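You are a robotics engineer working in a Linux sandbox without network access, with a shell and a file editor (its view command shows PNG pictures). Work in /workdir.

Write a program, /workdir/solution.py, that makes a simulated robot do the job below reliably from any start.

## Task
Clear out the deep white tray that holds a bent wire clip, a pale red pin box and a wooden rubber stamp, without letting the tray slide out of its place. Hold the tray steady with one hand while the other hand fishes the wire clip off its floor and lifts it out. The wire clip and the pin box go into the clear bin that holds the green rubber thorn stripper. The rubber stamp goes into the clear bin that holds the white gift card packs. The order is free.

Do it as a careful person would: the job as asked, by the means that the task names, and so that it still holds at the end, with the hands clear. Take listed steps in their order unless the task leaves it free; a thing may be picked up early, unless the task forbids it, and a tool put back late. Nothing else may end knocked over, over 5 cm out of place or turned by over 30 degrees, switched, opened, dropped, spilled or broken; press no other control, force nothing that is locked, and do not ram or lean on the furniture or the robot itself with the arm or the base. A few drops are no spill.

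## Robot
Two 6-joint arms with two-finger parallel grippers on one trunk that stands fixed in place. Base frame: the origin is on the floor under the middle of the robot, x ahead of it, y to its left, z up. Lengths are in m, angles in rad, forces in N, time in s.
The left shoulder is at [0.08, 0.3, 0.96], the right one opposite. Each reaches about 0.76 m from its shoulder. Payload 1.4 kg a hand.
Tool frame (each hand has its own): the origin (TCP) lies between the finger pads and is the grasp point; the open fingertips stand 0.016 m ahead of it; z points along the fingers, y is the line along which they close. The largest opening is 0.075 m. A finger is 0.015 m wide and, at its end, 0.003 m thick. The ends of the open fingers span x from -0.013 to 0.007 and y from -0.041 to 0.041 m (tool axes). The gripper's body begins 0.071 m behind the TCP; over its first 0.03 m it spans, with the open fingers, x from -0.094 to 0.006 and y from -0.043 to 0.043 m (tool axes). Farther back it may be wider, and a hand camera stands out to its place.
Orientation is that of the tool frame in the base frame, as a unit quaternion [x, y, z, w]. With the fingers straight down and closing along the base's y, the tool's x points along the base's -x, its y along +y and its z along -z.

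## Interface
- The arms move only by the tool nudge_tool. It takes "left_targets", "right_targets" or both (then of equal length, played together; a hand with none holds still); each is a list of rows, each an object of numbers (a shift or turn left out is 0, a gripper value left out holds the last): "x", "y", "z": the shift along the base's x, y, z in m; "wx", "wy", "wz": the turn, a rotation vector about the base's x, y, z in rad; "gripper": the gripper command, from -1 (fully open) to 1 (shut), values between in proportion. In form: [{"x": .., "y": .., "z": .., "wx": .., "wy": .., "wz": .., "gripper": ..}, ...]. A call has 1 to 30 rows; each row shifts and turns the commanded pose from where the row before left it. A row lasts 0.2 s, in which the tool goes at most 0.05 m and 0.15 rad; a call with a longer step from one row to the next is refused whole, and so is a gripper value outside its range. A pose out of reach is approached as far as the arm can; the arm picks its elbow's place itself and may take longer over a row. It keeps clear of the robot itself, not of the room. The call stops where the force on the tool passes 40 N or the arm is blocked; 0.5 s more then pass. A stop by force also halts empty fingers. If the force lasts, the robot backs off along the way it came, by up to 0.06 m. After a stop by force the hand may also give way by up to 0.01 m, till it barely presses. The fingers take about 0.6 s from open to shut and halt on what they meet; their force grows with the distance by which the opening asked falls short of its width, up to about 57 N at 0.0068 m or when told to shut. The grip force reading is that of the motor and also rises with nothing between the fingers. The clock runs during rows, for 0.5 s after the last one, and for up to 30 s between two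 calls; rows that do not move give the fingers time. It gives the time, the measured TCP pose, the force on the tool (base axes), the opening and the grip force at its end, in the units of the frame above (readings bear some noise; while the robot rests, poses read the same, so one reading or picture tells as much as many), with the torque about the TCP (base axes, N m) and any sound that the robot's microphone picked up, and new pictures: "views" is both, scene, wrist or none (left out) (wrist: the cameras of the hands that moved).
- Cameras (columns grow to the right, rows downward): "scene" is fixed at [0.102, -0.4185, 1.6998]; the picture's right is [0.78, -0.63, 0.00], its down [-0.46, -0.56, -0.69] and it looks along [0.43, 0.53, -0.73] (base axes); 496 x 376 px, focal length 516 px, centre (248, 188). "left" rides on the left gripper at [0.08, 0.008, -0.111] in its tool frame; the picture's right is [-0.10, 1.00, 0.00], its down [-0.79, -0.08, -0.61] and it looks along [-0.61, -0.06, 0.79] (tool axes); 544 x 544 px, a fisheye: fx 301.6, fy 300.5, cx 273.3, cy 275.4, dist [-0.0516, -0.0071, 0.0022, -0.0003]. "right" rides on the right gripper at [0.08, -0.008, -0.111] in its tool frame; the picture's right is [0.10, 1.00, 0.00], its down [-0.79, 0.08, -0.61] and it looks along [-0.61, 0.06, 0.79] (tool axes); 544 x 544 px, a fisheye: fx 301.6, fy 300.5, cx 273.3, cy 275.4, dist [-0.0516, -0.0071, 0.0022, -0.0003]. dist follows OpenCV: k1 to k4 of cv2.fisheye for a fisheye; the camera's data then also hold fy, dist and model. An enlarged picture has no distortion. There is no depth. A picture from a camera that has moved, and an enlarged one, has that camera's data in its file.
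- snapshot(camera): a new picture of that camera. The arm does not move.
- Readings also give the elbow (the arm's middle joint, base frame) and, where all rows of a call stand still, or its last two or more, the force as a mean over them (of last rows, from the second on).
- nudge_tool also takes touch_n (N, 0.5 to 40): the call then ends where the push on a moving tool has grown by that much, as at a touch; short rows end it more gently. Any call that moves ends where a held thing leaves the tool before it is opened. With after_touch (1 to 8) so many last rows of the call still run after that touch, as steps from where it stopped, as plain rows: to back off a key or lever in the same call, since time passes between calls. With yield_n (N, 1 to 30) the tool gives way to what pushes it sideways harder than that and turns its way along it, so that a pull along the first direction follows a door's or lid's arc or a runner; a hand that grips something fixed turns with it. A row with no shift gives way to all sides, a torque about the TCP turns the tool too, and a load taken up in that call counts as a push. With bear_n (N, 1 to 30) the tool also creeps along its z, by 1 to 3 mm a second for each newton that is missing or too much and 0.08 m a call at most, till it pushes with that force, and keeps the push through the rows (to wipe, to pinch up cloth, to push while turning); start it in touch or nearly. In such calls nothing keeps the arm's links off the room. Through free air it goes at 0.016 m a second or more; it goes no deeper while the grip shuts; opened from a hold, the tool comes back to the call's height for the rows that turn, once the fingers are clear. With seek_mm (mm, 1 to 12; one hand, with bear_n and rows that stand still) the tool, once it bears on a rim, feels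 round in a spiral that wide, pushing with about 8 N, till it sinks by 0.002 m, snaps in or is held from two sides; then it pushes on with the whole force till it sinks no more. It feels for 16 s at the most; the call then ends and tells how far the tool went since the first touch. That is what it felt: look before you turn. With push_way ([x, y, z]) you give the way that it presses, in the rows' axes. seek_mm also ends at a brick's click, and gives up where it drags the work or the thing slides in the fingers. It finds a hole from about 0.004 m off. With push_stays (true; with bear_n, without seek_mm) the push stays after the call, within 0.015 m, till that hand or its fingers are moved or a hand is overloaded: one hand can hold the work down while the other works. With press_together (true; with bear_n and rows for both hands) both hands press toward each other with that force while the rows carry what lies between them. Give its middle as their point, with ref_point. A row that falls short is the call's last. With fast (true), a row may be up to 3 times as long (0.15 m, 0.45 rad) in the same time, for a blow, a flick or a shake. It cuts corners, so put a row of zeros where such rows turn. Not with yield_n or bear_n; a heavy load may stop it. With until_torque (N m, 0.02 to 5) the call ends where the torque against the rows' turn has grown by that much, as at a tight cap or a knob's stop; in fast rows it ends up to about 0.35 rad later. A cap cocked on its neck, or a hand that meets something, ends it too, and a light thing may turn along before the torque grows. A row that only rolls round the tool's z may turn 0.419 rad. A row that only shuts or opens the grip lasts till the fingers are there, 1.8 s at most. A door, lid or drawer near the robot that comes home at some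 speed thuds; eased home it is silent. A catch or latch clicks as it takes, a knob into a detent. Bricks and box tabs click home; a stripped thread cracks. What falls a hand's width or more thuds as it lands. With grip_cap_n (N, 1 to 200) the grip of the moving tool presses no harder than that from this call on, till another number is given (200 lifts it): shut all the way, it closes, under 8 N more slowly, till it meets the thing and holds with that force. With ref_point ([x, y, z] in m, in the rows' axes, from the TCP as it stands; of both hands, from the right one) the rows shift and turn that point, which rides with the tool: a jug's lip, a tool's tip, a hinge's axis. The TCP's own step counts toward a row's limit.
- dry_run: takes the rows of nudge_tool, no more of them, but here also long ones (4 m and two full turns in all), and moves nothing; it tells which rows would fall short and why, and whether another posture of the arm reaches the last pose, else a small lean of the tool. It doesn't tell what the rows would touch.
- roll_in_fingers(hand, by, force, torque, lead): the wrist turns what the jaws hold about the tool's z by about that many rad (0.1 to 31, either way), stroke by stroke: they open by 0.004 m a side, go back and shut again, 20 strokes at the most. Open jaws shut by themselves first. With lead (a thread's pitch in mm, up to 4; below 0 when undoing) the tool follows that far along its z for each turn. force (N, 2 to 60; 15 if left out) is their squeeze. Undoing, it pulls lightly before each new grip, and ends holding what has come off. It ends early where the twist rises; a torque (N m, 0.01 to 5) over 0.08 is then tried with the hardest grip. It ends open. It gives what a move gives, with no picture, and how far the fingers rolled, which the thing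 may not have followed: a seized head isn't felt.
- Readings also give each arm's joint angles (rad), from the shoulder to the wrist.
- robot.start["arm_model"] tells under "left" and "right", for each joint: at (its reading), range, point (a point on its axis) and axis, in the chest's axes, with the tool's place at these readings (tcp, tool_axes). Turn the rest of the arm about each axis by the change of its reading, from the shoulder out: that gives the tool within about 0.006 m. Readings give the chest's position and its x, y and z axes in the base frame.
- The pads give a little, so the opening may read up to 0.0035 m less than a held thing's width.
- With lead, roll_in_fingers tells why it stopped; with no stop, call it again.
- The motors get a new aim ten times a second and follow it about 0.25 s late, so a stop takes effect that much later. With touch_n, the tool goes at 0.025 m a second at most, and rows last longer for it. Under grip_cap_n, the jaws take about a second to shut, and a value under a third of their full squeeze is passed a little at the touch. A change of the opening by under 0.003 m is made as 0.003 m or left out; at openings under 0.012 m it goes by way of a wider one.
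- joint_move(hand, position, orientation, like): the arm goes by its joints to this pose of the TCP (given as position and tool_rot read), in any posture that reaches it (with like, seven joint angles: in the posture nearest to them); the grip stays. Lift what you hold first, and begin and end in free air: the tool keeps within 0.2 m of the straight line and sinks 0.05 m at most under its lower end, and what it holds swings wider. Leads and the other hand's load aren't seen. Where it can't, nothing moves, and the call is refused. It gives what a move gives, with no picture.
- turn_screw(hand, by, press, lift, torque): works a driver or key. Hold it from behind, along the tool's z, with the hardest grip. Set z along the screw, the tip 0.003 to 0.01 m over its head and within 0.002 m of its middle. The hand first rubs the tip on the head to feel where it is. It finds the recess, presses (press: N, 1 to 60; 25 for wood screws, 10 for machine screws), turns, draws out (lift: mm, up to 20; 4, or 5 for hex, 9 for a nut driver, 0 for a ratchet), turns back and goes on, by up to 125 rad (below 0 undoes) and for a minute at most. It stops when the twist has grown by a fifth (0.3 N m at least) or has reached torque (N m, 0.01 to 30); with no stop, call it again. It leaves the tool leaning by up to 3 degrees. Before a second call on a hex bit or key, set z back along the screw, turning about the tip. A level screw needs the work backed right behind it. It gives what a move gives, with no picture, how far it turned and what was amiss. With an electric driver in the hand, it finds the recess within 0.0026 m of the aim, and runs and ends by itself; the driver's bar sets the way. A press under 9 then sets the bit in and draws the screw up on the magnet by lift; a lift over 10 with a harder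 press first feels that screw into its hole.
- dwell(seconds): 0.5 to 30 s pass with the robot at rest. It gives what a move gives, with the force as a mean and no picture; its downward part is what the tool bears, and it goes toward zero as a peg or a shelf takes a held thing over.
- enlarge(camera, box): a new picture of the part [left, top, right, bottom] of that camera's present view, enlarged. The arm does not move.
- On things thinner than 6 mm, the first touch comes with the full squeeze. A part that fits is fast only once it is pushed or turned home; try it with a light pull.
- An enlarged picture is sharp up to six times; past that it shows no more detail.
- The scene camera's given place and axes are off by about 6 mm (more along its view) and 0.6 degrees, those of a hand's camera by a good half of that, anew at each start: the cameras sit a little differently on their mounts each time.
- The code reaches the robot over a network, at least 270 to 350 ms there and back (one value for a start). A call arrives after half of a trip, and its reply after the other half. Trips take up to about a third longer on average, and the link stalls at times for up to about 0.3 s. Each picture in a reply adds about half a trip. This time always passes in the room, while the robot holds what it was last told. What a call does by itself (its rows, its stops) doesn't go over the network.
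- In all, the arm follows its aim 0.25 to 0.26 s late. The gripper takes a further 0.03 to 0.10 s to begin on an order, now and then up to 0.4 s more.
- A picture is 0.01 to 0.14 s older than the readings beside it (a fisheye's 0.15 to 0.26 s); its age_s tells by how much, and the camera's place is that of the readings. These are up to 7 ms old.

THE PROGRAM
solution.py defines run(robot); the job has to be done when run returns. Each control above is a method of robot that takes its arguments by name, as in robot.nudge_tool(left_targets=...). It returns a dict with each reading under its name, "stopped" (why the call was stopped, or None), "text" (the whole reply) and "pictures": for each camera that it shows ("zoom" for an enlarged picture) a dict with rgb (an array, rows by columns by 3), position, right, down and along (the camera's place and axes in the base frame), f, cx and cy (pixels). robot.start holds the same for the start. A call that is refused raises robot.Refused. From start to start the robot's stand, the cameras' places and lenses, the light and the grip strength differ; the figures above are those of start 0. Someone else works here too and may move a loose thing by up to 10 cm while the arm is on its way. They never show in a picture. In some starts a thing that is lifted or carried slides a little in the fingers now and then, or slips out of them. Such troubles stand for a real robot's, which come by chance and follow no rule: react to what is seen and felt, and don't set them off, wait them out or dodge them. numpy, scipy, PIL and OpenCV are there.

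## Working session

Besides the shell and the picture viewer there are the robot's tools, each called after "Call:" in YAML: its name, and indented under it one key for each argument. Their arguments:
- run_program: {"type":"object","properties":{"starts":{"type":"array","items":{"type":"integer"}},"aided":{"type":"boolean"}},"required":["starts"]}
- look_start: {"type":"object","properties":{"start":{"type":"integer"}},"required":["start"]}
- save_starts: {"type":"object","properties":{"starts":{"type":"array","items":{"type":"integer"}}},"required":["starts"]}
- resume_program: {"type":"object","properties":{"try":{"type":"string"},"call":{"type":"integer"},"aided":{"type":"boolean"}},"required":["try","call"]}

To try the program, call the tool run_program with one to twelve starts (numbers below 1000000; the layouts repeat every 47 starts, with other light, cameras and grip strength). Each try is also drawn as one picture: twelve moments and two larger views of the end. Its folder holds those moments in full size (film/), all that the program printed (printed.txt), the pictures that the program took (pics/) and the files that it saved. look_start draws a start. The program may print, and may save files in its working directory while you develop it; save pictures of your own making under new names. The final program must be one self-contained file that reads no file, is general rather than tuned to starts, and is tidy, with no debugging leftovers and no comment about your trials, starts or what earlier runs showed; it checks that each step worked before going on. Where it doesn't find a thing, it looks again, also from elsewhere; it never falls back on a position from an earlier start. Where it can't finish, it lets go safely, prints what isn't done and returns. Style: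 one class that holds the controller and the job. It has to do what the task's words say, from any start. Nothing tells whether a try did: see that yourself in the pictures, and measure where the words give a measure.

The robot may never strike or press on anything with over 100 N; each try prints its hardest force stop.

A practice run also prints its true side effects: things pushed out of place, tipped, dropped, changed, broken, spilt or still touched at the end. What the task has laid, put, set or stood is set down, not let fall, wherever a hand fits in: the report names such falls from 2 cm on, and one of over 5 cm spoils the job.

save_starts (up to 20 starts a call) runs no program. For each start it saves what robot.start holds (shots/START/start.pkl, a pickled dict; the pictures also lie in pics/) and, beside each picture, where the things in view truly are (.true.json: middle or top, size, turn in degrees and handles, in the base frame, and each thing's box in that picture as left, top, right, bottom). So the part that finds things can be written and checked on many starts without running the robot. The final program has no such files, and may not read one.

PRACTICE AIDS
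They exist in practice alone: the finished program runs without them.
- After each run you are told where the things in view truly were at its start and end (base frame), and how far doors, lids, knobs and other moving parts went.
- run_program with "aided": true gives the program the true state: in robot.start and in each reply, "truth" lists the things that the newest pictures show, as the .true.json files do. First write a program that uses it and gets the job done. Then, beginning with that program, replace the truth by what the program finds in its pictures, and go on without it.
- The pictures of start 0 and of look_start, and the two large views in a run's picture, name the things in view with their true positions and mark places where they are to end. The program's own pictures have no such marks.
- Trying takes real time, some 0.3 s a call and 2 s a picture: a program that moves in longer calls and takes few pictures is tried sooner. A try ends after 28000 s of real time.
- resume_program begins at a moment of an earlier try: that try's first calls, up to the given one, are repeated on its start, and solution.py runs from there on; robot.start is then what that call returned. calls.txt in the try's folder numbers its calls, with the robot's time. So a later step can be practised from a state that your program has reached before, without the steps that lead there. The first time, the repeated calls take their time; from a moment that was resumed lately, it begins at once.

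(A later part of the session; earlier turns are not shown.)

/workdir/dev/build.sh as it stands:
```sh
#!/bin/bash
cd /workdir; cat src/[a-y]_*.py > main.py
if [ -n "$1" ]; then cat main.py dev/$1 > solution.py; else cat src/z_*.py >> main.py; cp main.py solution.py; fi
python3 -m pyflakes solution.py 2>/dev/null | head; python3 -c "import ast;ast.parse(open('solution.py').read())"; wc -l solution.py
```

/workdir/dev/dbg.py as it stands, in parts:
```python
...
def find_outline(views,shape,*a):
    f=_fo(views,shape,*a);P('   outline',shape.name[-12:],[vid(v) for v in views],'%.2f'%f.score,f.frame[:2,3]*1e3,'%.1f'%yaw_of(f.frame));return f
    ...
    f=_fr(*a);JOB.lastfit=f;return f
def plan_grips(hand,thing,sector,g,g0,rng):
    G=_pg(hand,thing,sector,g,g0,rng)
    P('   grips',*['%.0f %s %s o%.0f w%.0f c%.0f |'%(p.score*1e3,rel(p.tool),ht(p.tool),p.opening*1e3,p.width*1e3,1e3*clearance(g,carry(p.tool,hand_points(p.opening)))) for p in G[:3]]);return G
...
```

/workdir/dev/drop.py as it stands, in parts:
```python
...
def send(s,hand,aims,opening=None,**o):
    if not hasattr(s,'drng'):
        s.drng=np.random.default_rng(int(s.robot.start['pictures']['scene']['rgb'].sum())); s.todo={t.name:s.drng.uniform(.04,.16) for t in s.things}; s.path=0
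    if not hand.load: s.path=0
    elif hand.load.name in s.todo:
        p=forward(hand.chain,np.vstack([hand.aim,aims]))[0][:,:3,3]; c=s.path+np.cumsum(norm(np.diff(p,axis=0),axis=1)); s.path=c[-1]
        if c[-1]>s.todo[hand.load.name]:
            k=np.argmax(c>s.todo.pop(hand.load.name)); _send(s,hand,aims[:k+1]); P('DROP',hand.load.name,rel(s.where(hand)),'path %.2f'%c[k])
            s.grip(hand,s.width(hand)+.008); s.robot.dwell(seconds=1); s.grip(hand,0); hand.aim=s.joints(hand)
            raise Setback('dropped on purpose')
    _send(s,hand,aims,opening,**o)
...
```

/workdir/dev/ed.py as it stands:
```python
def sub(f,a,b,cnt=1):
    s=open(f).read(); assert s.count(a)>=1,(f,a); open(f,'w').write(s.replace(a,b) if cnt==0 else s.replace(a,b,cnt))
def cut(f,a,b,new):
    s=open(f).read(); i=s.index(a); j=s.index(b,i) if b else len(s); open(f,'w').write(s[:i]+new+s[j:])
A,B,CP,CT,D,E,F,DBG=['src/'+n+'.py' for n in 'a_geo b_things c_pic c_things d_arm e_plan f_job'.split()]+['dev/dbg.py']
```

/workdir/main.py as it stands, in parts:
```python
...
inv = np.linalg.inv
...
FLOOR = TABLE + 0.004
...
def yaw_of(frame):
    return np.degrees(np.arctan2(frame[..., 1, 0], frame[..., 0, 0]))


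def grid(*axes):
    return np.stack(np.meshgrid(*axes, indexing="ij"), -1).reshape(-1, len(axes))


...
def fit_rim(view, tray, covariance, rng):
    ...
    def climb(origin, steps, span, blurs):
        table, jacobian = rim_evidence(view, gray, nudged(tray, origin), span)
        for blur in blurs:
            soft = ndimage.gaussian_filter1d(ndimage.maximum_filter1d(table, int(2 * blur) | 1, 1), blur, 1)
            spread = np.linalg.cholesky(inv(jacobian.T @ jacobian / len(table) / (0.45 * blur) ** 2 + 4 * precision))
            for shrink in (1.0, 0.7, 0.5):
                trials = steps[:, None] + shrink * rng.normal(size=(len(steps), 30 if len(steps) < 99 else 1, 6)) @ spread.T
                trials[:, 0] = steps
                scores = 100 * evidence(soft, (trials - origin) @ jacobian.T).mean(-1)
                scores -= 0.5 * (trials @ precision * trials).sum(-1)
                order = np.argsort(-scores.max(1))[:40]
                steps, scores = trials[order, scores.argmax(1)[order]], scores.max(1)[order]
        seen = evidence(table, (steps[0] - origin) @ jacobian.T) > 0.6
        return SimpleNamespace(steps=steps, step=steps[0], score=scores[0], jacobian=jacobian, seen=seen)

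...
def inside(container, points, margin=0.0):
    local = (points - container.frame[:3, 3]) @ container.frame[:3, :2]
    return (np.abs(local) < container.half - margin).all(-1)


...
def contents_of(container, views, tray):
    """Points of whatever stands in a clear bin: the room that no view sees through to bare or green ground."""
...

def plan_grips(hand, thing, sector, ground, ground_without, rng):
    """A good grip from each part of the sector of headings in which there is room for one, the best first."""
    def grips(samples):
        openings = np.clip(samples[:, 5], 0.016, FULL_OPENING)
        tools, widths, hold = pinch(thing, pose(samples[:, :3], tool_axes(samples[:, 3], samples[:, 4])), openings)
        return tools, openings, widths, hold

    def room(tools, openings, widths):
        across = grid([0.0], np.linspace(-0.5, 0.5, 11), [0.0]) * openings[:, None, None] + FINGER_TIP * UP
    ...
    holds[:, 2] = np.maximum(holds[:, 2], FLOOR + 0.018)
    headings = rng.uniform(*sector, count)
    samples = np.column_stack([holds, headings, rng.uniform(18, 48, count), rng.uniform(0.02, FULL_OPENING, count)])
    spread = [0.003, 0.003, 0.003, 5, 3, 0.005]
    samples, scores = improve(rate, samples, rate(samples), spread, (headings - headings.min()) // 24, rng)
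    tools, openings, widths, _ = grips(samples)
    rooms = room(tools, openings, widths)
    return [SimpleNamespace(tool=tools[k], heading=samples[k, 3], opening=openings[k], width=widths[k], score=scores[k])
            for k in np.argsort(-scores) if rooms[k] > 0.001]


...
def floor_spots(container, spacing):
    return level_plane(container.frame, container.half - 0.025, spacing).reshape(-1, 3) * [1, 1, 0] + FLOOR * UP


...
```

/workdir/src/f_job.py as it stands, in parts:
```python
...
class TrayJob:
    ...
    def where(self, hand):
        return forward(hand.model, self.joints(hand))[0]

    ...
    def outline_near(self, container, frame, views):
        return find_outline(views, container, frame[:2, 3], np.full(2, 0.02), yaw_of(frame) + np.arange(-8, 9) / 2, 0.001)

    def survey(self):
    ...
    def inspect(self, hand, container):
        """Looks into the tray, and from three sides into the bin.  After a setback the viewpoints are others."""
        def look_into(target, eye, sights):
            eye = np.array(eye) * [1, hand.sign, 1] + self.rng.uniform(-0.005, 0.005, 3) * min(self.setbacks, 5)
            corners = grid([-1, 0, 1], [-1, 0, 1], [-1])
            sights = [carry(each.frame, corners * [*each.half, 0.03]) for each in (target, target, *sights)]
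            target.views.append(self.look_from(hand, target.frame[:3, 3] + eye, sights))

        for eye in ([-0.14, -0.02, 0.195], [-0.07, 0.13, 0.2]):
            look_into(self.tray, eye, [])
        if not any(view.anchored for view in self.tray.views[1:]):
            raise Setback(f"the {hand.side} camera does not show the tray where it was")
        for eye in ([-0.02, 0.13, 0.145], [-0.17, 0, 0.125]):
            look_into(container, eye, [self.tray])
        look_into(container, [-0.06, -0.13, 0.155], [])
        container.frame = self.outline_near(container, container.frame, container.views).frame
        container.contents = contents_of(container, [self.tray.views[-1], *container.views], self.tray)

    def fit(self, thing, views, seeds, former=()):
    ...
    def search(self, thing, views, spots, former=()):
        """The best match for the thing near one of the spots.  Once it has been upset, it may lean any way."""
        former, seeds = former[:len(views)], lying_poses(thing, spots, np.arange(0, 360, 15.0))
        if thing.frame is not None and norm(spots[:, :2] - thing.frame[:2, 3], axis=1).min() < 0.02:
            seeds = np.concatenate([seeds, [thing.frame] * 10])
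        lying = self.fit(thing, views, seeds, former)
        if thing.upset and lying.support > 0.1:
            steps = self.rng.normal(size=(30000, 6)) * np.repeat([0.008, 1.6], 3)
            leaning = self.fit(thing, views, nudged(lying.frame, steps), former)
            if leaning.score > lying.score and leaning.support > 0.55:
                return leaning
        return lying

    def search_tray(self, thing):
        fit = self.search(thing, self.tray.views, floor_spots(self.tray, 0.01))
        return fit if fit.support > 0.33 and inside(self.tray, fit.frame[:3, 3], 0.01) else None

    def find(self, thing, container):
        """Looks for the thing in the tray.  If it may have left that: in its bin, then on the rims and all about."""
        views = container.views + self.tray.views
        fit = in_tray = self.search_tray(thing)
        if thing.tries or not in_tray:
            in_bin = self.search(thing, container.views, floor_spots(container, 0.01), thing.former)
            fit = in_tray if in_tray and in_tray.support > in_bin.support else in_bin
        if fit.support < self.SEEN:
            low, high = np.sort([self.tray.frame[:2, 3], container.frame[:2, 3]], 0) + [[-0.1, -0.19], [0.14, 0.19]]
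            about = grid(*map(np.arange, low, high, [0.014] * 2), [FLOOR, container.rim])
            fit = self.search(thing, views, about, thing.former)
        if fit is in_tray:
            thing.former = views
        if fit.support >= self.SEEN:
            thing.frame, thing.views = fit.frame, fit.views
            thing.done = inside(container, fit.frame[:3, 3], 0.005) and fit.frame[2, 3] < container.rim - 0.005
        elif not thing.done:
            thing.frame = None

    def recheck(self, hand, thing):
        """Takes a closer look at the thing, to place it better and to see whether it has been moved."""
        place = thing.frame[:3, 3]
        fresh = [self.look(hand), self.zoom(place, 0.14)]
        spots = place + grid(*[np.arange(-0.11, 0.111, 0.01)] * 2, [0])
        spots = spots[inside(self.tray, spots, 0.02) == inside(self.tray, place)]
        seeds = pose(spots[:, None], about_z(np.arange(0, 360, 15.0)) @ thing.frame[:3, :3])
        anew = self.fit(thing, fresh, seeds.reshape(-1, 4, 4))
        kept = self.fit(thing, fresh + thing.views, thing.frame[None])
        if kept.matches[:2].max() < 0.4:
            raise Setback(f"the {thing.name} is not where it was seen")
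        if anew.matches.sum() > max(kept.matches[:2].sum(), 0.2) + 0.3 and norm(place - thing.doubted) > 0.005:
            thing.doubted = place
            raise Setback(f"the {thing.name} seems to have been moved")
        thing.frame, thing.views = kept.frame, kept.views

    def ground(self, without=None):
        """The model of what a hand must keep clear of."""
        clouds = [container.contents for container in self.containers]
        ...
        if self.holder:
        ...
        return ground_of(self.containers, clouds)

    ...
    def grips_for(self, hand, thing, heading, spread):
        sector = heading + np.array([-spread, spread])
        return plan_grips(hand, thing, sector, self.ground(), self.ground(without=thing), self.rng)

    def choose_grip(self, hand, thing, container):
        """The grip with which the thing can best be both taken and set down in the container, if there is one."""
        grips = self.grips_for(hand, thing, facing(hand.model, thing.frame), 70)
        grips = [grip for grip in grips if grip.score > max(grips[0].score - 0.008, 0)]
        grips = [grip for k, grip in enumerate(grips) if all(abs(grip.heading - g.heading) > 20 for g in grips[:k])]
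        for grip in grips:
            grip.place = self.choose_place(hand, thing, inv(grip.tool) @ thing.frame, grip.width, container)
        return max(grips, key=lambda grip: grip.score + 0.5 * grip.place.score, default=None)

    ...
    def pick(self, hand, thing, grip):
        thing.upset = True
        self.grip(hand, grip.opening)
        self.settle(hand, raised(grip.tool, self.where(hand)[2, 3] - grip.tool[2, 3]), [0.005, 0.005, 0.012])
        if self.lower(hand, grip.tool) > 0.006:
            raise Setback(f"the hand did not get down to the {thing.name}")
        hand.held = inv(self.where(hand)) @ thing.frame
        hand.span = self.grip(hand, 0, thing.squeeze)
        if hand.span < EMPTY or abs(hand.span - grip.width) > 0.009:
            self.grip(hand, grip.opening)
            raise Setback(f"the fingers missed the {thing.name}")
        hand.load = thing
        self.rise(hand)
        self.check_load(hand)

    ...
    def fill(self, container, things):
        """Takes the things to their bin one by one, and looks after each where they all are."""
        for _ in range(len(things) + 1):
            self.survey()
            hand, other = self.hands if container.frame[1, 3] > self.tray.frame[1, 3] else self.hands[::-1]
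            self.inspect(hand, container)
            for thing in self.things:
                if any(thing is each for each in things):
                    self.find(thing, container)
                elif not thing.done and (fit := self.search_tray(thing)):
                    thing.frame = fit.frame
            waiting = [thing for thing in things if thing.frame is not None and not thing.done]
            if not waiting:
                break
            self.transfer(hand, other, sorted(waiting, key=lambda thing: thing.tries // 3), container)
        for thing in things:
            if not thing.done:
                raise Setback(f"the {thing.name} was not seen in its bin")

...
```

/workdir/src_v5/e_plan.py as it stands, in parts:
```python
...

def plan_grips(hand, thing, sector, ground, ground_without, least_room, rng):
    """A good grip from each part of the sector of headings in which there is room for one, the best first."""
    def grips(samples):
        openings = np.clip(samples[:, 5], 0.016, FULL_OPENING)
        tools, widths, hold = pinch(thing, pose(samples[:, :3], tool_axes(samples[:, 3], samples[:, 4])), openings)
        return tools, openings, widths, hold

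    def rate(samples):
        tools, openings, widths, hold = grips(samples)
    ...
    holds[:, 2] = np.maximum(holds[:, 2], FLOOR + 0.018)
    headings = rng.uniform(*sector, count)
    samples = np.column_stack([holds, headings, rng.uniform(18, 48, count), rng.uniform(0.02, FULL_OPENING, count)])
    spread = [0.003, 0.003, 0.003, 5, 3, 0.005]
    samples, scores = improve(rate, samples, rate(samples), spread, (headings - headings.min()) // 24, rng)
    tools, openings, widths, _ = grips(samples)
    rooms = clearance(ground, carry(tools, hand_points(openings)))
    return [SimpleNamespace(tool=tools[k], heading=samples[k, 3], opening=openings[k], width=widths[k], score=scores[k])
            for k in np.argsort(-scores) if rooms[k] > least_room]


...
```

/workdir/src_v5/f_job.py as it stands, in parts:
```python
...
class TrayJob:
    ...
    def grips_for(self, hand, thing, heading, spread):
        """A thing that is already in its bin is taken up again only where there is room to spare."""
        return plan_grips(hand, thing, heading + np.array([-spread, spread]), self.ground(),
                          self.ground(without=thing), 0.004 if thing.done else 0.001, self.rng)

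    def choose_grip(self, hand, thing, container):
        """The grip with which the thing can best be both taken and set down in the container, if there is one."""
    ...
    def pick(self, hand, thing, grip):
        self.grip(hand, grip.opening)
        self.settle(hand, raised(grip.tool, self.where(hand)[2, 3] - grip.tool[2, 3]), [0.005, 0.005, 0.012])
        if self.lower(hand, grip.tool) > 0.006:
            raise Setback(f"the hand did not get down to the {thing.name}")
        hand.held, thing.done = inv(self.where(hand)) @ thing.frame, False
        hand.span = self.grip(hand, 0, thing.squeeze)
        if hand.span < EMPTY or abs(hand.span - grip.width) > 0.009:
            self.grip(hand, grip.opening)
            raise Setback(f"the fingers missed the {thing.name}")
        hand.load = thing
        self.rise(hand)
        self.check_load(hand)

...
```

View /workdir/view/m.png

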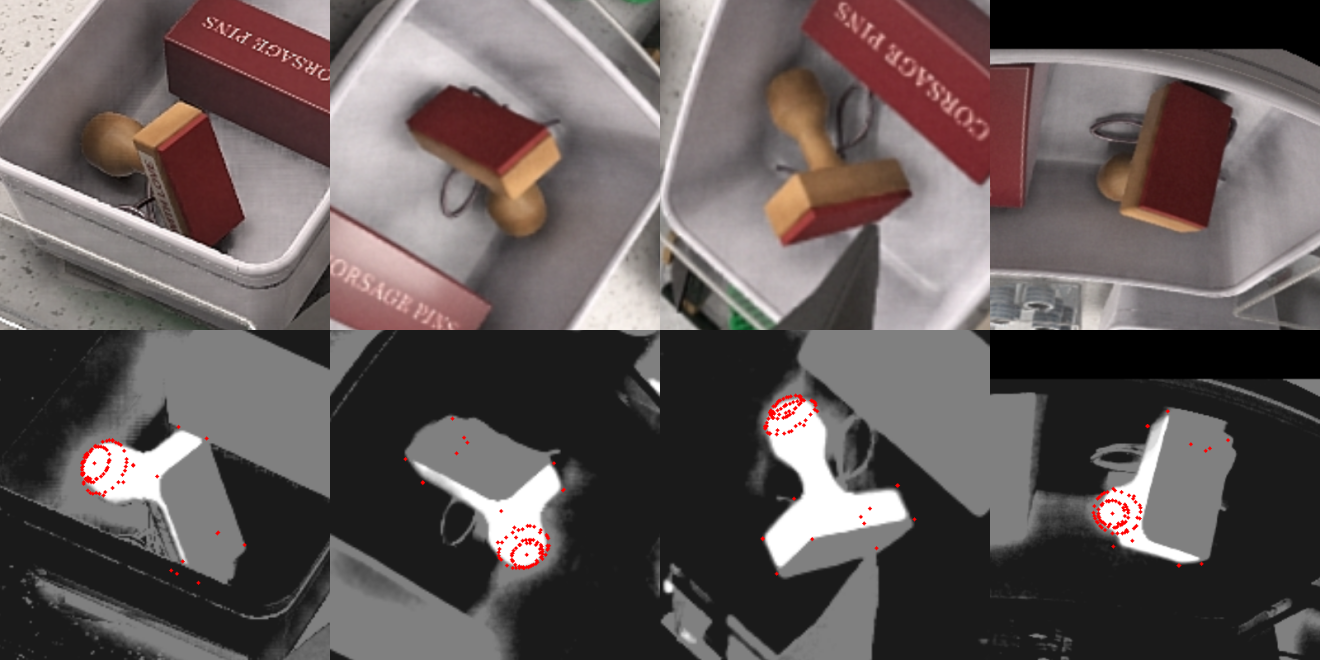

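```bash
cd /workdir; cat > /tmp/e4.py <<'E'
exec(open('dev/ed.py').read())
sub(F,"""        container.contents = contents_of(container, [self.tray.views[-1], *container.views], self.tray)
""","")
sub(F,"""            self.inspect(hand, container)
""","""            self.inspect(hand, container)
            if not any(thing.upset for thing in things):
                container.contents = contents_of(container, [self.tray.views[-1], *container.views], self.tray)
""")
cut(F,"        sector = heading +","    def choose_grip",'''        """A thing that is already in its bin is taken up again only where there is room to spare."""
        return plan_grips(hand, thing, heading + np.array([-spread, spread]), self.ground(),
                          self.ground(without=thing), 0.003 if thing.done else 0.001, self.rng)

''')
sub(E,"ground_without, rng","ground_without, least_room, rng")
sub(E,"rooms[k] > 0.001","rooms[k] > least_room")
sub(F,'''        """Takes the things to their bin one by one, and looks after each where they all are."""
''','''        """Takes the things to their bin one by one, and looks after each where they all are.

        A thing that has fallen into the bin is taken up again and set down in a proper place.
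        """
''')
sub(F,"""            waiting = [thing for thing in things if thing.frame is not None and not thing.done]
""","""            waiting = [thing for thing in things
                       if thing.frame is not None and (not thing.done or thing.upset and thing.tries < 4)]
""")
sub(F,"hand.held = inv(self.where(hand)) @ thing.frame","hand.held, thing.done = inv(self.where(hand)) @ thing.frame, False")
for f in ('dev/dbg.py','dev/drop.py'):
    sub(f,"g,g0,rng","g,g0,lr,rng",0)
cut(F,"    def search_tray","    def recheck",'''    def search_tray(self, thing):
        fit = self.search(thing, self.tray.views, floor_spots(self.tray, 0.01))
        return fit if fit.support > self.SEEN and inside(self.tray, fit.frame[:3, 3], 0.01) else None

    def search_beyond(self, thing, container, rival):
        """The match in the bin if it beats the rival, or else one on the rims or the table; None if there is none."""
        fit = self.search(thing, container.views, floor_spots(container, 0.01), thing.former)
        if rival and rival.support > fit.support:
            return rival
        if fit.support < self.SEEN:
            low, high = np.sort([self.tray.frame[:2, 3], container.frame[:2, 3]], 0) + [[-0.1, -0.19], [0.14, 0.19]]
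            about = grid(*map(np.arange, low, high, [0.014] * 2), [FLOOR, container.rim])
            fit = self.search(thing, container.views + self.tray.views, about, thing.former)
        return fit if fit.support > self.SEEN else None

    def find(self, thing, container):
        """Looks for the thing in the tray and, once it has been seen there and may have left, beyond it."""
        fit = in_tray = self.search_tray(thing)
        if thing.former and (thing.tries or not in_tray):
            fit = self.search_beyond(thing, container, in_tray)
        if fit:
            thing.frame, thing.views = fit.frame, fit.views
            thing.done = inside(container, fit.frame[:3, 3], 0.005) and fit.frame[2, 3] < container.rim - 0.005
            if fit is in_tray:
                thing.former = container.views + self.tray.views
        elif not thing.done:
            thing.frame = None

''')
sub(F,"kept.matches[:2].max() < 0.4","kept.matches[:2].max() < self.SEEN")
sub(F,"leaning.support > 0.55","leaning.support > 0.45")
sub(CP,"""                trials = steps[:, None] + shrink * rng.normal(size=(len(steps), 30 if len(steps) < 99 else 1, 6)) @ spread.T
""","""                draws = rng.normal(size=(len(steps), 30 if len(steps) < 99 else 1, 6))
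                trials = steps[:, None] + shrink * draws @ spread.T
""")
sub(F,"""        return find_outline(views, container, frame[:2, 3], np.full(2, 0.02), yaw_of(frame) + np.arange(-8, 9) / 2, 0.001)
""","""        yaws = yaw_of(frame) + np.arange(-8, 9) / 2
        return find_outline(views, container, frame[:2, 3], np.full(2, 0.02), yaws, 0.001)
""")
E
python3 /tmp/e4.py; dev/build.sh drop.py; awk 'length>120{print FILENAME": "FNR": "length}' src/*.py;  grep -A400 "DROP pin" runs/021_start19/log.txt | grep -v "outline\|SETBACK\|look\|survey\|inspect\|fit wire\|tray sc"  | cut -c1-170 | head -64
```

```text
1458 solution.py
DROP pin box [   5  -13 1030] path 0.12
   TRUTH box [ 544.  -40. 1027.] -> [543. -41. 924.] -4.0 0
   TEXT ['heard: thud']
  grip 47 -> 47.3 0.0 moved [-0.6  1.3 -2.5]
  grip 0 -> 0.0 0.0 moved [ 1.3 -1.  -0.6]
fill bin with the thorn stripper wire clip t434 call 170
  grip 0 -> 0.0 0.0 moved [0. 0. 0.]
find wire clip bin with the thorn stripper t469 call 186
find pin box bin with the thorn stripper t469 call 186
   fit pin box [64, 67, 68] n 33274 [  4 -12 924] yaw -3 lean 0 gap 0 m [106  -8 107] 1.8s err [ 1. -1.  0.] y-4 t0
   fit pin box [64, 67, 68] n 30000 [  4 -12 924] yaw -3 lean 0 gap -0 m [106  -8 106] 1.7s err [ 1. -1.  0.] y-4 t0
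   fit pin box [65, 69, 70, 71] n 23760 [ 33 228 924] yaw -171 lean 0 gap 0 m [-15 -19 -13 -12] 4.0s err [ 30. 239.   0.] y-4 t0
transfer left right pin box bin with the thorn stripper t469 call 186
   grips 27 [  7 -12 931] h-3 t48 o72 w40 c14 | 26 [  4 -12 932] h-3 t48 o72 w40 c14 |
   place 18 [-28 -27 925] h-17 t46 perch 0 sink 0 lean 2 cl -1 4
approach left pin box  t469 call 186
   fit pin box [72, 73] n 5160 [  2 -11 924] yaw 176 lean 0 gap 0 m [ 62 106] 0.8s err [-1. -0.  0.] y-4 t0
   fit pin box [72, 73, 64, 67, 68] n 1 [  4 -12 924] yaw -4 lean 0 gap 0 m [ 65 106 106  -9 107] 1.0s err [ 1. -1.  0.] y-4 t0
  settle [  7 -12 998] calls 1 True lack [ 2.   1.  -9.9] lead [  2.3   2.1 -22. ] [-0.9, 0.6, -0.4]
   fit pin box [74, 75] n 5256 [  5 -11 924] yaw -3 lean 0 gap 0 m [29 84] 0.8s err [ 2. -0.  0.] y-4 t0
   fit pin box [74, 75, 72, 73, 64, 67, 68] n 1 [  5 -11 924] yaw -4 lean 0 gap 0 m [ 29  84  65 106 106  -8 107] 1.5s err [ 2. -0.  0.] y-4 t0
   grips 27 [  7 -12 930] h-3 t48 o68 w40 c14 |
pick left pin box  t496 call 192
  grip 68 -> 69.1 0.1 moved [-0.1 -0.1 -0.9]
  settle [   7  -12 1007] calls 1 True lack [ 1.6  1.8 -3.9] lead [  3.9   3.8 -15.9] [-3.9, 4.4, -4.3]
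  settle [  7 -12 970] calls 1 False lack [ -0.5  -0.9 -15. ] lead [  3.4   3.  -27. ] [0.2, -0.7, 2.1]
fill bin with the thorn stripper wire clip t504 call 195
find wire clip bin with the thorn stripper t539 call 210
find pin box bin with the thorn stripper t539 call 210
   fit pin box [76, 79, 80] n 33274 [  4 -12 924] yaw -4 lean 0 gap 0 m [106 -22 106] 1.6s err [ 1. -1.  0.] y-4 t0
   fit pin box [76, 79, 80] n 30000 [  4 -12 924] yaw -4 lean 0 gap -0 m [106 -22 106] 1.5s err [ 1. -1.  0.] y-4 t0
   fit pin box [77, 81, 82, 83] n 23760 [ 32 228 924] yaw -175 lean 0 gap 0 m [-15 -18 -15 -13] 4.0s err [ 29. 239.   0.] y-4 t0
transfer left right pin box bin with the thorn stripper t539 call 210
   grips 27 [  6 -12 931] h-4 t47 o67 w40 c14 | 26 [  6 -12 927] h-3 t49 o70 w40 c13 | 20 [  7 -12 928] h-2 t49 o60 w41 c6 |
   place 19 [-27 -24 935] h-12 t46 perch 9 sink 9 lean 2 cl 0 9
approach left pin box  t539 call 210
   fit pin box [84, 85] n 5544 [  4 -11 924] yaw -3 lean 0 gap 0 m [ 63 107] 0.7s err [ 1. -0.  0.] y-4 t0
   fit pin box [84, 85, 76, 79, 80] n 1 [  4 -11 924] yaw -4 lean 0 gap 0 m [ 66 107 106 -22 106] 1.1s err [ 1. -0.  0.] y-4 t0
  settle [  6 -12 998] calls 1 True lack [  0.3   3.3 -14.5] lead [  1.7   3.7 -26.5] [2.8, -3.3, 2.9]
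   fit pin box [86, 87] n 5040 [  5 -11 924] yaw -3 lean 0 gap 0 m [37 96] 0.8s err [ 2. -0.  0.] y-4 t0
   fit pin box [86, 87, 84, 85, 76, 79, 80] n 1 [  4 -11 924] yaw -4 lean 0 gap 0 m [ 36  96  66 107 106 -22 106] 1.6s err [ 1. -0.  0.] y-4 t0
   grips 27 [  6 -12 931] h-3 t49 o67 w40 c11 |
pick left pin box  t566 call 216
  grip 67 -> 66.0 0.0 moved [-0.1  0.1 -1.3]
  settle [   6  -12 1011] calls 1 True lack [-0.   1.3  4.5] lead [ 1.8  4.9 -7.5] [2.7, -2.7, 0.6]
  settle [  6 -12 971] calls 2 True lack [-0.2 -1.8 -5.5] lead [  1.8   2.  -17.5] [8.8, -8.7, 2.2]
  settle [  6 -12 953] calls 1 True lack [ 0.  -0.  -6.5] lead [  1.8   2.  -18.5] [2.2, -2.6, 1.3]
  settle [  6 -12 941] calls 1 True lack [ 0.1  1.  -9.4] lead [  1.9   3.1 -21.4] [2.6, -3.1, 1.4]
  settle [  6 -12 931] calls 1 False lack [ -1.    0.4 -11.4] lead [  0.9   3.5 -23.4] [1.5, -1.0, 1.6]
fill bin with the thorn stripper wire clip t581 call 223
   TEXT ['left hand out of reach, approached as far as the arm can: row 6 (row 6: joint 4 at its end (1 is at the shoulder); short by 0.005 m and 0.017 rad)']
fill bin with the thorn stripper wire clip t605 call 233
find wire clip bin with the thorn stripper t637 call 247
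find pin box bin with the thorn stripper t637 call 247
   fit pin box [93, 96, 97] n 33274 [  5 -11 924] yaw -3 lean 0 gap 0 m [106  15 105] 1.7s err [ 2. -0.  0.] y-4 t0
   fit pin box [93, 96, 97] n 30000 [  5 -12 924] yaw -3 lean 0 gap -0 m [106  15 105] 1.6s err [ 2. -0.  0.] y-4 t0
   fit pin box [94, 98, 99, 100] n 23760 [ 32 228 924] yaw -176 lean 0 gap 0 m [-15 -19 -15 -13] 4.1s err [ 29. 239.   0.] y-4 t0
transfer left right pin box bin with the thorn stripper t637 call 247
   grips 27 [  5 -11 932] h-3 t48 o69 w40 c14 | 26 [  4 -11 926] h-3 t47 o69 w40 c13 |
   place 19 [-27 -23 932] h-16 t47 perch 7 sink 7 lean 2 cl -0 10
approach left pin box  t637 call 247
   fit pin box [101, 102] n 5040 [  2 -11 924] yaw 176 lean 0 gap 0 m [ 55 107] 0.8s err [-1. -0.  0.] y-4 t0
   fit pin box [101, 102, 93, 96, 97] n 1 [  4 -11 924] yaw -3 lean 0 gap 0 m [ 58 107 106  15 105] 1.1s err [ 1. -0.  0.] y-4 t0
  settle [  5 -11 998] calls 1 True lack [ 1.1  3.  -1.8] lead [ 1.4  0.1 -5.6] [-6.8, 5.6, -3.1]
```

```bash
cd /workdir; sed -i 's/; hand.aim=s.joints(hand)$//; s/uniform(.04,.16)/uniform(.03,.19)/' dev/drop.py; tail -12 dev/drop.py; dev/build.sh drop.py
```

```text
def send(s,hand,aims,opening=None,**o):
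    if not hasattr(s,'drng'):
        s.drng=np.random.default_rng(int(s.robot.start['pictures']['scene']['rgb'].sum())); s.todo={t.name:s.drng.uniform(.03,.19) for t in s.things}; s.path=0
    if not hand.load: s.path=0
    elif hand.load.name in s.todo:
        p=forward(hand.chain,np.vstack([hand.aim,aims]))[0][:,:3,3]; c=s.path+np.cumsum(norm(np.diff(p,axis=0),axis=1)); s.path=c[-1]
        if c[-1]>s.todo[hand.load.name]:
            k=np.argmax(c>s.todo.pop(hand.load.name)); _send(s,hand,aims[:k+1]); P('DROP',hand.load.name,rel(s.where(hand)),'path %.2f'%c[k])
            s.grip(hand,s.width(hand)+.008); s.robot.dwell(seconds=1); s.grip(hand,0)
            raise Setback('dropped on purpose')
    _send(s,hand,aims,opening,**o)
Dbg.send=send
1458 solution.py
```

Call:
run_program:
  starts: [13,16,19,21,22,23]
  aided: true

```text
start 13: the program ran to its end; ended at 641 s after 253 calls; force stops 0; side effects: none; picture: runs/022_start13/film.png
truly, at the start (base frame, m): rubber stamp middle [0.54, -0.105, 0.943], turned 0.0 degrees; card bin middle [0.56, -0.235, 0.934], turned 90.0 degrees; ribbon tray middle [0.54, -0.03, 0.936], turned 90.0 degrees; bent wire clip middle [0.547, 0.025, 0.913], turned 90.0 degrees; tool bin middle [0.56, 0.185, 0.934], turned 90.0 degrees; pin box middle [0.54, -0.045, 0.924], turned 0.0 degrees; lace roll middle [0.488, 0.225, 0.921], turned 89.0 degrees; gold ring middle [0.527, -0.256, 0.909], turned 150.0 degrees; gold ring middle [0.528, -0.265, 0.915], turned -90.0 degrees; gold ring middle [0.529, -0.256, 0.912], turned -130.0 degrees; ring tub middle [0.54, -0.267, 0.926], turned 90.0 degrees; gift card pack middle [0.54, -0.228, 0.942], turned 90.0 degrees; gift card pack middle [0.54,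 -0.211, 0.947], turned 90.0 degrees; thorn stripper middle [0.549, 0.186, 0.906], turned 89.0 degrees; stub wire bundle middle [0.584, 0.243, 0.909], turned 90.0 degrees; key bunch middle [0.603, -0.351, 0.908], turned 0.0 degrees
truly, at the end (base frame, m): rubber stamp middle [0.605, -0.258, 0.927], turned 101.0 degrees; card bin middle [0.56, -0.235, 0.934], turned 90.0 degrees; ribbon tray middle [0.541, -0.029, 0.936], turned 90.0 degrees; bent wire clip middle [0.544, 0.223, 0.921], turned -18.0 degrees; tool bin middle [0.562, 0.184, 0.934], turned 90.0 degrees; pin box middle [0.534, 0.166, 0.928], turned -12.0 degrees; lace roll middle [0.49, 0.224, 0.921], turned 89.0 degrees; gold ring middle [0.528, -0.266, 0.915], turned -90.0 degrees; gold ring middle [0.528, -0.279, 0.912], turned -150.0 degrees; gold ring middle [0.527, -0.28, 0.909], turned 130.0 degrees; gift card pack middle [0.54, -0.229, 0.942], turned 90.0 degrees; gold ring middle [0.529, -0.257, 0.912], turned -130.0 degrees; gold ring middle [0.527, -0.257, 0.909], turned 150.0 degrees; gift card pack middle [0.54, -0.211, 0.947], turned 90.0 degrees; ring tub middle [0.54, -0.268, 0.926], turned 90.0 degrees; gold ring middle [0.552, -0.271, 0.915], turned -110.0 degrees
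Setback: dropped on purpose.
Setback: the rubber stamp is not where it was seen.
Setback: dropped on purpose.
Setback: dropped on purpose.
Done: the rubber stamp into the bin with the gift cards.
Done: the wire clip into the bin with the thorn stripper.
Done: the pin box into the bin with the thorn stripper.

start 16: the program ran to its end; ended at 775 s after 328 calls; force stops 0; side effects: none; picture: runs/022_start16/film.png
truly, at the start (base frame, m): rubber stamp middle [0.54, -0.105, 0.943], turned 0.0 degrees; card bin middle [0.56, -0.235, 0.934], turned 90.0 degrees; ribbon tray middle [0.54, -0.03, 0.936], turned 90.0 degrees; bent wire clip middle [0.547, 0.025, 0.913], turned 90.0 degrees; tool bin middle [0.56, 0.185, 0.934], turned 90.0 degrees; pin box middle [0.54, -0.045, 0.924], turned 0.0 degrees; lace roll middle [0.488, 0.225, 0.921], turned 89.0 degrees; gold ring middle [0.528, -0.265, 0.915], turned -90.0 degrees; gold ring middle [0.529, -0.256, 0.912], turned -130.0 degrees; ring tub middle [0.54, -0.267, 0.926], turned 90.0 degrees; gift card pack middle [0.54, -0.228, 0.942], turned 90.0 degrees; gift card pack middle [0.54, -0.211, 0.947], turned 90.0 degrees; thorn stripper middle [0.549, 0.186, 0.906], turned 89.0 degrees; stub wire bundle middle [0.584, 0.243, 0.909], turned 90.0 degrees; key bunch middle [0.603, -0.351, 0.908], turned 0.0 degrees; wire paddle middle [0.612, 0.185, 0.912], turned 89.0 degrees
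truly, at the end (base frame, m): rubber stamp middle [0.603, -0.229, 0.927], turned 56.0 degrees; card bin middle [0.561, -0.236, 0.934], turned 89.0 degrees; ribbon tray middle [0.54, -0.029, 0.936], turned 91.0 degrees; bent wire clip middle [0.552, 0.203, 0.918], turned 1.0 degrees; tool bin middle [0.562, 0.184, 0.934], turned 90.0 degrees; pin box middle [0.545, 0.163, 0.928], turned -17.0 degrees; lace roll middle [0.49, 0.224, 0.921], turned 89.0 degrees; gold ring middle [0.528, -0.267, 0.915], turned -91.0 degrees; gift card pack middle [0.541, -0.23, 0.941], turned 89.0 degrees; ring tub middle [0.54, -0.269, 0.926], turned 89.0 degrees; gift card pack middle [0.541, -0.212, 0.947], turned 89.0 degrees; gold ring middle [0.552, -0.258, 0.912], turned -171.0 degrees; thorn stripper middle [0.552, 0.185, 0.906], turned 90.0 degrees; stub wire bundle middle [0.586, 0.242, 0.909], turned 90.0 degrees; key bunch middle [0.603, -0.351, 0.908], turned 0.0 degrees; wire paddle middle [0.614, 0.184, 0.912], turned 89.0 degrees
truly, parts that move: split ring turns from -110 (shut) to 110 (open) degrees: -0.4 at the start, -0.4 to -0.4 on the way, -0.4 at the end; door key turns from -150 (shut) to 150 (open) degrees: 0 at the start, 0 to 0 on the way, 0 at the end
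Setback: dropped on purpose.
Setback: dropped on purpose.
Setback: dropped on purpose.
Setback: the left arm stopped: stopped in row 7 (left hand): the held thing left the tool; the commanded pose is now the measured one.
Setback: the pin box slipped out of the fingers.
Done: the rubber stamp into the bin with the gift cards.
Done: the wire clip into the bin with the thorn stripper.
Done: the pin box into the bin with the thorn stripper.

start 19: the program ran to its end; ended at 692 s after 282 calls; force stops 0; side effects: none; picture: runs/022_start19/film.png
truly, at the start (base frame, m): rubber stamp middle [0.54, -0.105, 0.943], turned 0.0 degrees; card bin middle [0.56, -0.235, 0.934], turned 90.0 degrees; ribbon tray middle [0.54, -0.03, 0.936], turned 90.0 degrees; bent wire clip middle [0.547, 0.025, 0.913], turned 90.0 degrees; tool bin middle [0.56, 0.185, 0.934], turned 90.0 degrees; pin box middle [0.54, -0.045, 0.924], turned 0.0 degrees; lace roll middle [0.488, 0.225, 0.921], turned 89.0 degrees; gold ring middle [0.527, -0.256, 0.909], turned 150.0 degrees; gold ring middle [0.528, -0.265, 0.915], turned -90.0 degrees; gold ring middle [0.529, -0.256, 0.912], turned -130.0 degrees; ring tub middle [0.54, -0.267, 0.926], turned 90.0 degrees; gift card pack middle [0.54, -0.228, 0.942], turned 90.0 degrees; gift card pack middle [0.54, -0.211, 0.947], turned 90.0 degrees; thorn stripper middle [0.549, 0.186, 0.906], turned 89.0 degrees; stub wire bundle middle [0.584, 0.243, 0.909], turned 90.0 degrees; key bunch middle [0.603, -0.351, 0.908], turned 0.0 degrees
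truly, at the end (base frame, m): rubber stamp middle [0.607, -0.224, 0.943], turned -71.0 degrees; card bin middle [0.56, -0.235, 0.934], turned 90.0 degrees; ribbon tray middle [0.538, -0.03, 0.936], turned 90.0 degrees; bent wire clip middle [0.545, 0.199, 0.918], turned 12.0 degrees; tool bin middle [0.561, 0.185, 0.934], turned 90.0 degrees; pin box middle [0.534, 0.165, 0.928], turned -13.0 degrees; lace roll middle [0.489, 0.225, 0.921], turned 89.0 degrees; gold ring middle [0.529, -0.279, 0.912], turned -150.0 degrees; gold ring middle [0.529, -0.257, 0.912], turned -130.0 degrees; gift card pack middle [0.54, -0.228, 0.942], turned 90.0 degrees; gold ring middle [0.527, -0.257, 0.909], turned 150.0 degrees; ring tub middle [0.54, -0.267, 0.926], turned 90.0 degrees; gift card pack middle [0.54, -0.211, 0.947], turned 90.0 degrees; gold ring middle [0.552, -0.27, 0.915], turned -110.0 degrees; thorn stripper middle [0.551, 0.185, 0.906], turned 89.0 degrees; stub wire bundle middle [0.585, 0.243, 0.909], turned 90.0 degrees
truly, parts that move: split ring turns from -110 (shut) to 110 (open) degrees: -0.4 at the start, -0.4 to -0.4 on the way, -0.4 at the end; door key turns from -150 (shut) to 150 (open) degrees: 0 at the start, 0 to 0 on the way, 0 at the end; door key turns from -150 (shut) to 150 (open) degrees: 0 at the start, 0 to 0 on the way, -0 at the end
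Setback: dropped on purpose.
Setback: dropped on purpose.
Setback: dropped on purpose.
Done: the rubber stamp into the bin with the gift cards.
Done: the wire clip into the bin with the thorn stripper.
Done: the pin box into the bin with the thorn stripper.

start 21: the program ran to its end; ended at 708 s after 292 calls; force stops 0; side effects: none; picture: runs/022_start21/film.png
truly, at the start (base frame, m): rubber stamp middle [0.54, -0.005, 0.943], turned 0.0 degrees; card bin middle [0.56, -0.135, 0.934], turned 90.0 degrees; ribbon tray middle [0.54, 0.07, 0.936], turned 90.0 degrees; bent wire clip middle [0.547, 0.125, 0.913], turned 90.0 degrees; tool bin middle [0.56, 0.285, 0.934], turned 90.0 degrees; pin box middle [0.54, 0.055, 0.924], turned 0.0 degrees; gold ring middle [0.527, -0.179, 0.909], turned 130.0 degrees; gold ring middle [0.529, -0.179, 0.912], turned -150.0 degrees; lace roll middle [0.488, 0.325, 0.921], turned 89.0 degrees; gold ring middle [0.528, -0.165, 0.915], turned -90.0 degrees; gold ring middle [0.527, -0.156, 0.909], turned 150.0 degrees; gold ring middle [0.529, -0.156, 0.912], turned -130.0 degrees; ring tub middle [0.54, -0.167, 0.926], turned 90.0 degrees; gold ring middle [0.552, -0.17, 0.915], turned -110.0 degrees; key bunch middle [0.603, -0.251, 0.908], turned 0.0 degrees; gold ring middle [0.551, -0.156, 0.912], turned -170.0 degrees
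truly, at the end (base frame, m): rubber stamp middle [0.61, -0.149, 0.943], turned 62.0 degrees; card bin middle [0.56, -0.135, 0.934], turned 90.0 degrees; ribbon tray middle [0.538, 0.069, 0.936], turned 92.0 degrees; bent wire clip middle [0.542, 0.283, 0.918], turned 24.0 degrees; tool bin middle [0.56, 0.285, 0.934], turned 90.0 degrees; pin box middle [0.534, 0.26, 0.93], turned -9.0 degrees; lace roll middle [0.488, 0.325, 0.921], turned 89.0 degrees; thorn stripper middle [0.55, 0.286, 0.906], turned 89.0 degrees; gold ring middle [0.528, -0.166, 0.915], turned -90.0 degrees; ring tub middle [0.54, -0.167, 0.926], turned 90.0 degrees; gold ring middle [0.529, -0.156, 0.912], turned -130.0 degrees; gold ring middle [0.527, -0.157, 0.909], turned 150.0 degrees; gift card pack middle [0.54, -0.128, 0.942], turned 90.0 degrees; stub wire bundle middle [0.584, 0.343, 0.909], turned 90.0 degrees; gift card pack middle [0.54, -0.111, 0.947], turned 90.0 degrees; key bunch middle [0.603, -0.251, 0.908], turned 0.0 degrees
truly, parts that move: split ring turns from -110 (shut) to 110 (open) degrees: -0.4 at the start, -0.4 to -0.4 on the way, -0.4 at the end; door key turns from -150 (shut) to 150 (open) degrees: 0 at the start, 0 to 0 on the way, 0 at the end
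Setback: dropped on purpose.
Setback: dropped on purpose.
Setback: dropped on purpose.
Done: the rubber stamp into the bin with the gift cards.
Done: the wire clip into the bin with the thorn stripper.
Done: the pin box into the bin with the thorn stripper.

start 22: the program ran to its end; ended at 955 s after 387 calls; force stops 0; side effects: none; picture: runs/022_start22/film.png
truly, at the start (base frame, m): rubber stamp middle [0.54, -0.105, 0.943], turned 0.0 degrees; card bin middle [0.56, -0.235, 0.934], turned 90.0 degrees; ribbon tray middle [0.54, -0.03, 0.936], turned 90.0 degrees; bent wire clip middle [0.547, 0.025, 0.913], turned 90.0 degrees; tool bin middle [0.56, 0.185, 0.934], turned 90.0 degrees; pin box middle [0.54, -0.045, 0.924], turned 0.0 degrees; lace roll middle [0.488, 0.225, 0.921], turned 89.0 degrees; gold ring middle [0.527, -0.256, 0.909], turned 150.0 degrees; gold ring middle [0.528, -0.265, 0.915], turned -90.0 degrees; gold ring middle [0.529, -0.256, 0.912], turned -130.0 degrees; ring tub middle [0.54, -0.267, 0.926], turned 90.0 degrees; gold ring middle [0.552, -0.27, 0.915], turned -110.0 degrees; gold ring middle [0.551, -0.256, 0.912], turned -170.0 degrees; gift card pack middle [0.54, -0.228, 0.942], turned 90.0 degrees; gift card pack middle [0.54, -0.211, 0.947], turned 90.0 degrees; thorn stripper middle [0.549, 0.186, 0.906], turned 89.0 degrees
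truly, at the end (base frame, m): rubber stamp middle [0.612, -0.263, 0.928], turned -110.0 degrees; card bin middle [0.56, -0.235, 0.934], turned 90.0 degrees; ribbon tray middle [0.542, -0.029, 0.936], turned 90.0 degrees; bent wire clip middle [0.529, 0.184, 0.918], turned 29.0 degrees; tool bin middle [0.56, 0.185, 0.934], turned 90.0 degrees; pin box middle [0.535, 0.16, 0.93], turned -11.0 degrees; lace roll middle [0.488, 0.225, 0.921], turned 89.0 degrees; gold ring middle [0.526, -0.268, 0.915], turned -90.0 degrees; gold ring middle [0.527, -0.282, 0.912], turned -150.0 degrees; gold ring middle [0.525, -0.282, 0.909], turned 130.0 degrees; gift card pack middle [0.539, -0.229, 0.941], turned 90.0 degrees; gold ring middle [0.527, -0.259, 0.912], turned -130.0 degrees; gold ring middle [0.525, -0.259, 0.909], turned 150.0 degrees; ring tub middle [0.537, -0.27, 0.926], turned 90.0 degrees; gift card pack middle [0.54, -0.212, 0.946], turned 90.0 degrees; gold ring middle [0.55, -0.272, 0.915], turned -110.0 degrees
Setback: dropped on purpose.
Setback: the right arm stopped: stopped in row 1 (right hand): the held thing left the tool; the commanded pose is now the measured one.
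Setback: the rubber stamp was not seen in its bin.
Setback: dropped on purpose.
Setback: dropped on purpose.
Done: the rubber stamp into the bin with the gift cards.
Done: the wire clip into the bin with the thorn stripper.
Done: the pin box into the bin with the thorn stripper.

start 23: the program ran to its end; ended at 659 s after 274 calls; force stops 0; side effects: wire clip was dropped, not set down; bent wire clip was let fall 7 cm into its place; picture: runs/022_start23/film.png
truly, at the start (base frame, m): rubber stamp middle [0.54, -0.055, 0.943], turned 0.0 degrees; card bin middle [0.56, -0.185, 0.934], turned 90.0 degrees; ribbon tray middle [0.54, 0.02, 0.936], turned 90.0 degrees; bent wire clip middle [0.547, 0.075, 0.913], turned 90.0 degrees; tool bin middle [0.56, 0.235, 0.934], turned 90.0 degrees; pin box middle [0.54, 0.005, 0.924], turned 0.0 degrees; lace roll middle [0.488, 0.275, 0.921], turned 89.0 degrees; gold ring middle [0.528, -0.215, 0.915], turned -90.0 degrees; gold ring middle [0.529, -0.206, 0.912], turned -130.0 degrees; ring tub middle [0.54, -0.217, 0.926], turned 90.0 degrees; thorn stripper middle [0.549, 0.236, 0.906], turned 89.0 degrees; gold ring middle [0.552, -0.22, 0.915], turned -110.0 degrees; gold ring middle [0.551, -0.206, 0.912], turned -170.0 degrees; gift card pack middle [0.54, -0.178, 0.942], turned 90.0 degrees; stub wire bundle middle [0.584, 0.293, 0.909], turned 90.0 degrees; gift card pack middle [0.54, -0.161, 0.947], turned 90.0 degrees
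truly, at the end (base frame, m): rubber stamp middle [0.601, -0.173, 0.943], turned -58.0 degrees; card bin middle [0.56, -0.185, 0.934], turned 90.0 degrees; ribbon tray middle [0.536, 0.02, 0.936], turned 90.0 degrees; bent wire clip middle [0.561, 0.237, 0.918], turned 101.0 degrees; tool bin middle [0.56, 0.235, 0.934], turned 90.0 degrees; pin box middle [0.553, 0.209, 0.935], turned -15.0 degrees; lace roll middle [0.488, 0.275, 0.921], turned 89.0 degrees; gold ring middle [0.529, -0.229, 0.912], turned -150.0 degrees; gold ring middle [0.527, -0.229, 0.909], turned 130.0 degrees; gold ring middle [0.528, -0.216, 0.915], turned -90.0 degrees; ring tub middle [0.54, -0.217, 0.926], turned 90.0 degrees; gold ring middle [0.529, -0.206, 0.912], turned -130.0 degrees; gold ring middle [0.527, -0.207, 0.909], turned 150.0 degrees; gift card pack middle [0.54, -0.178, 0.942], turned 90.0 degrees; gift card pack middle [0.54, -0.161, 0.947], turned 90.0 degrees; gold ring middle [0.551, -0.229, 0.912], turned 170.0 degrees
Setback: dropped on purpose.
Setback: dropped on purpose.
Setback: dropped on purpose.
Done: the rubber stamp into the bin with the gift cards.
Done: the wire clip into the bin with the thorn stripper.
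Done: the pin box into the bin with the thorn stripper.
```

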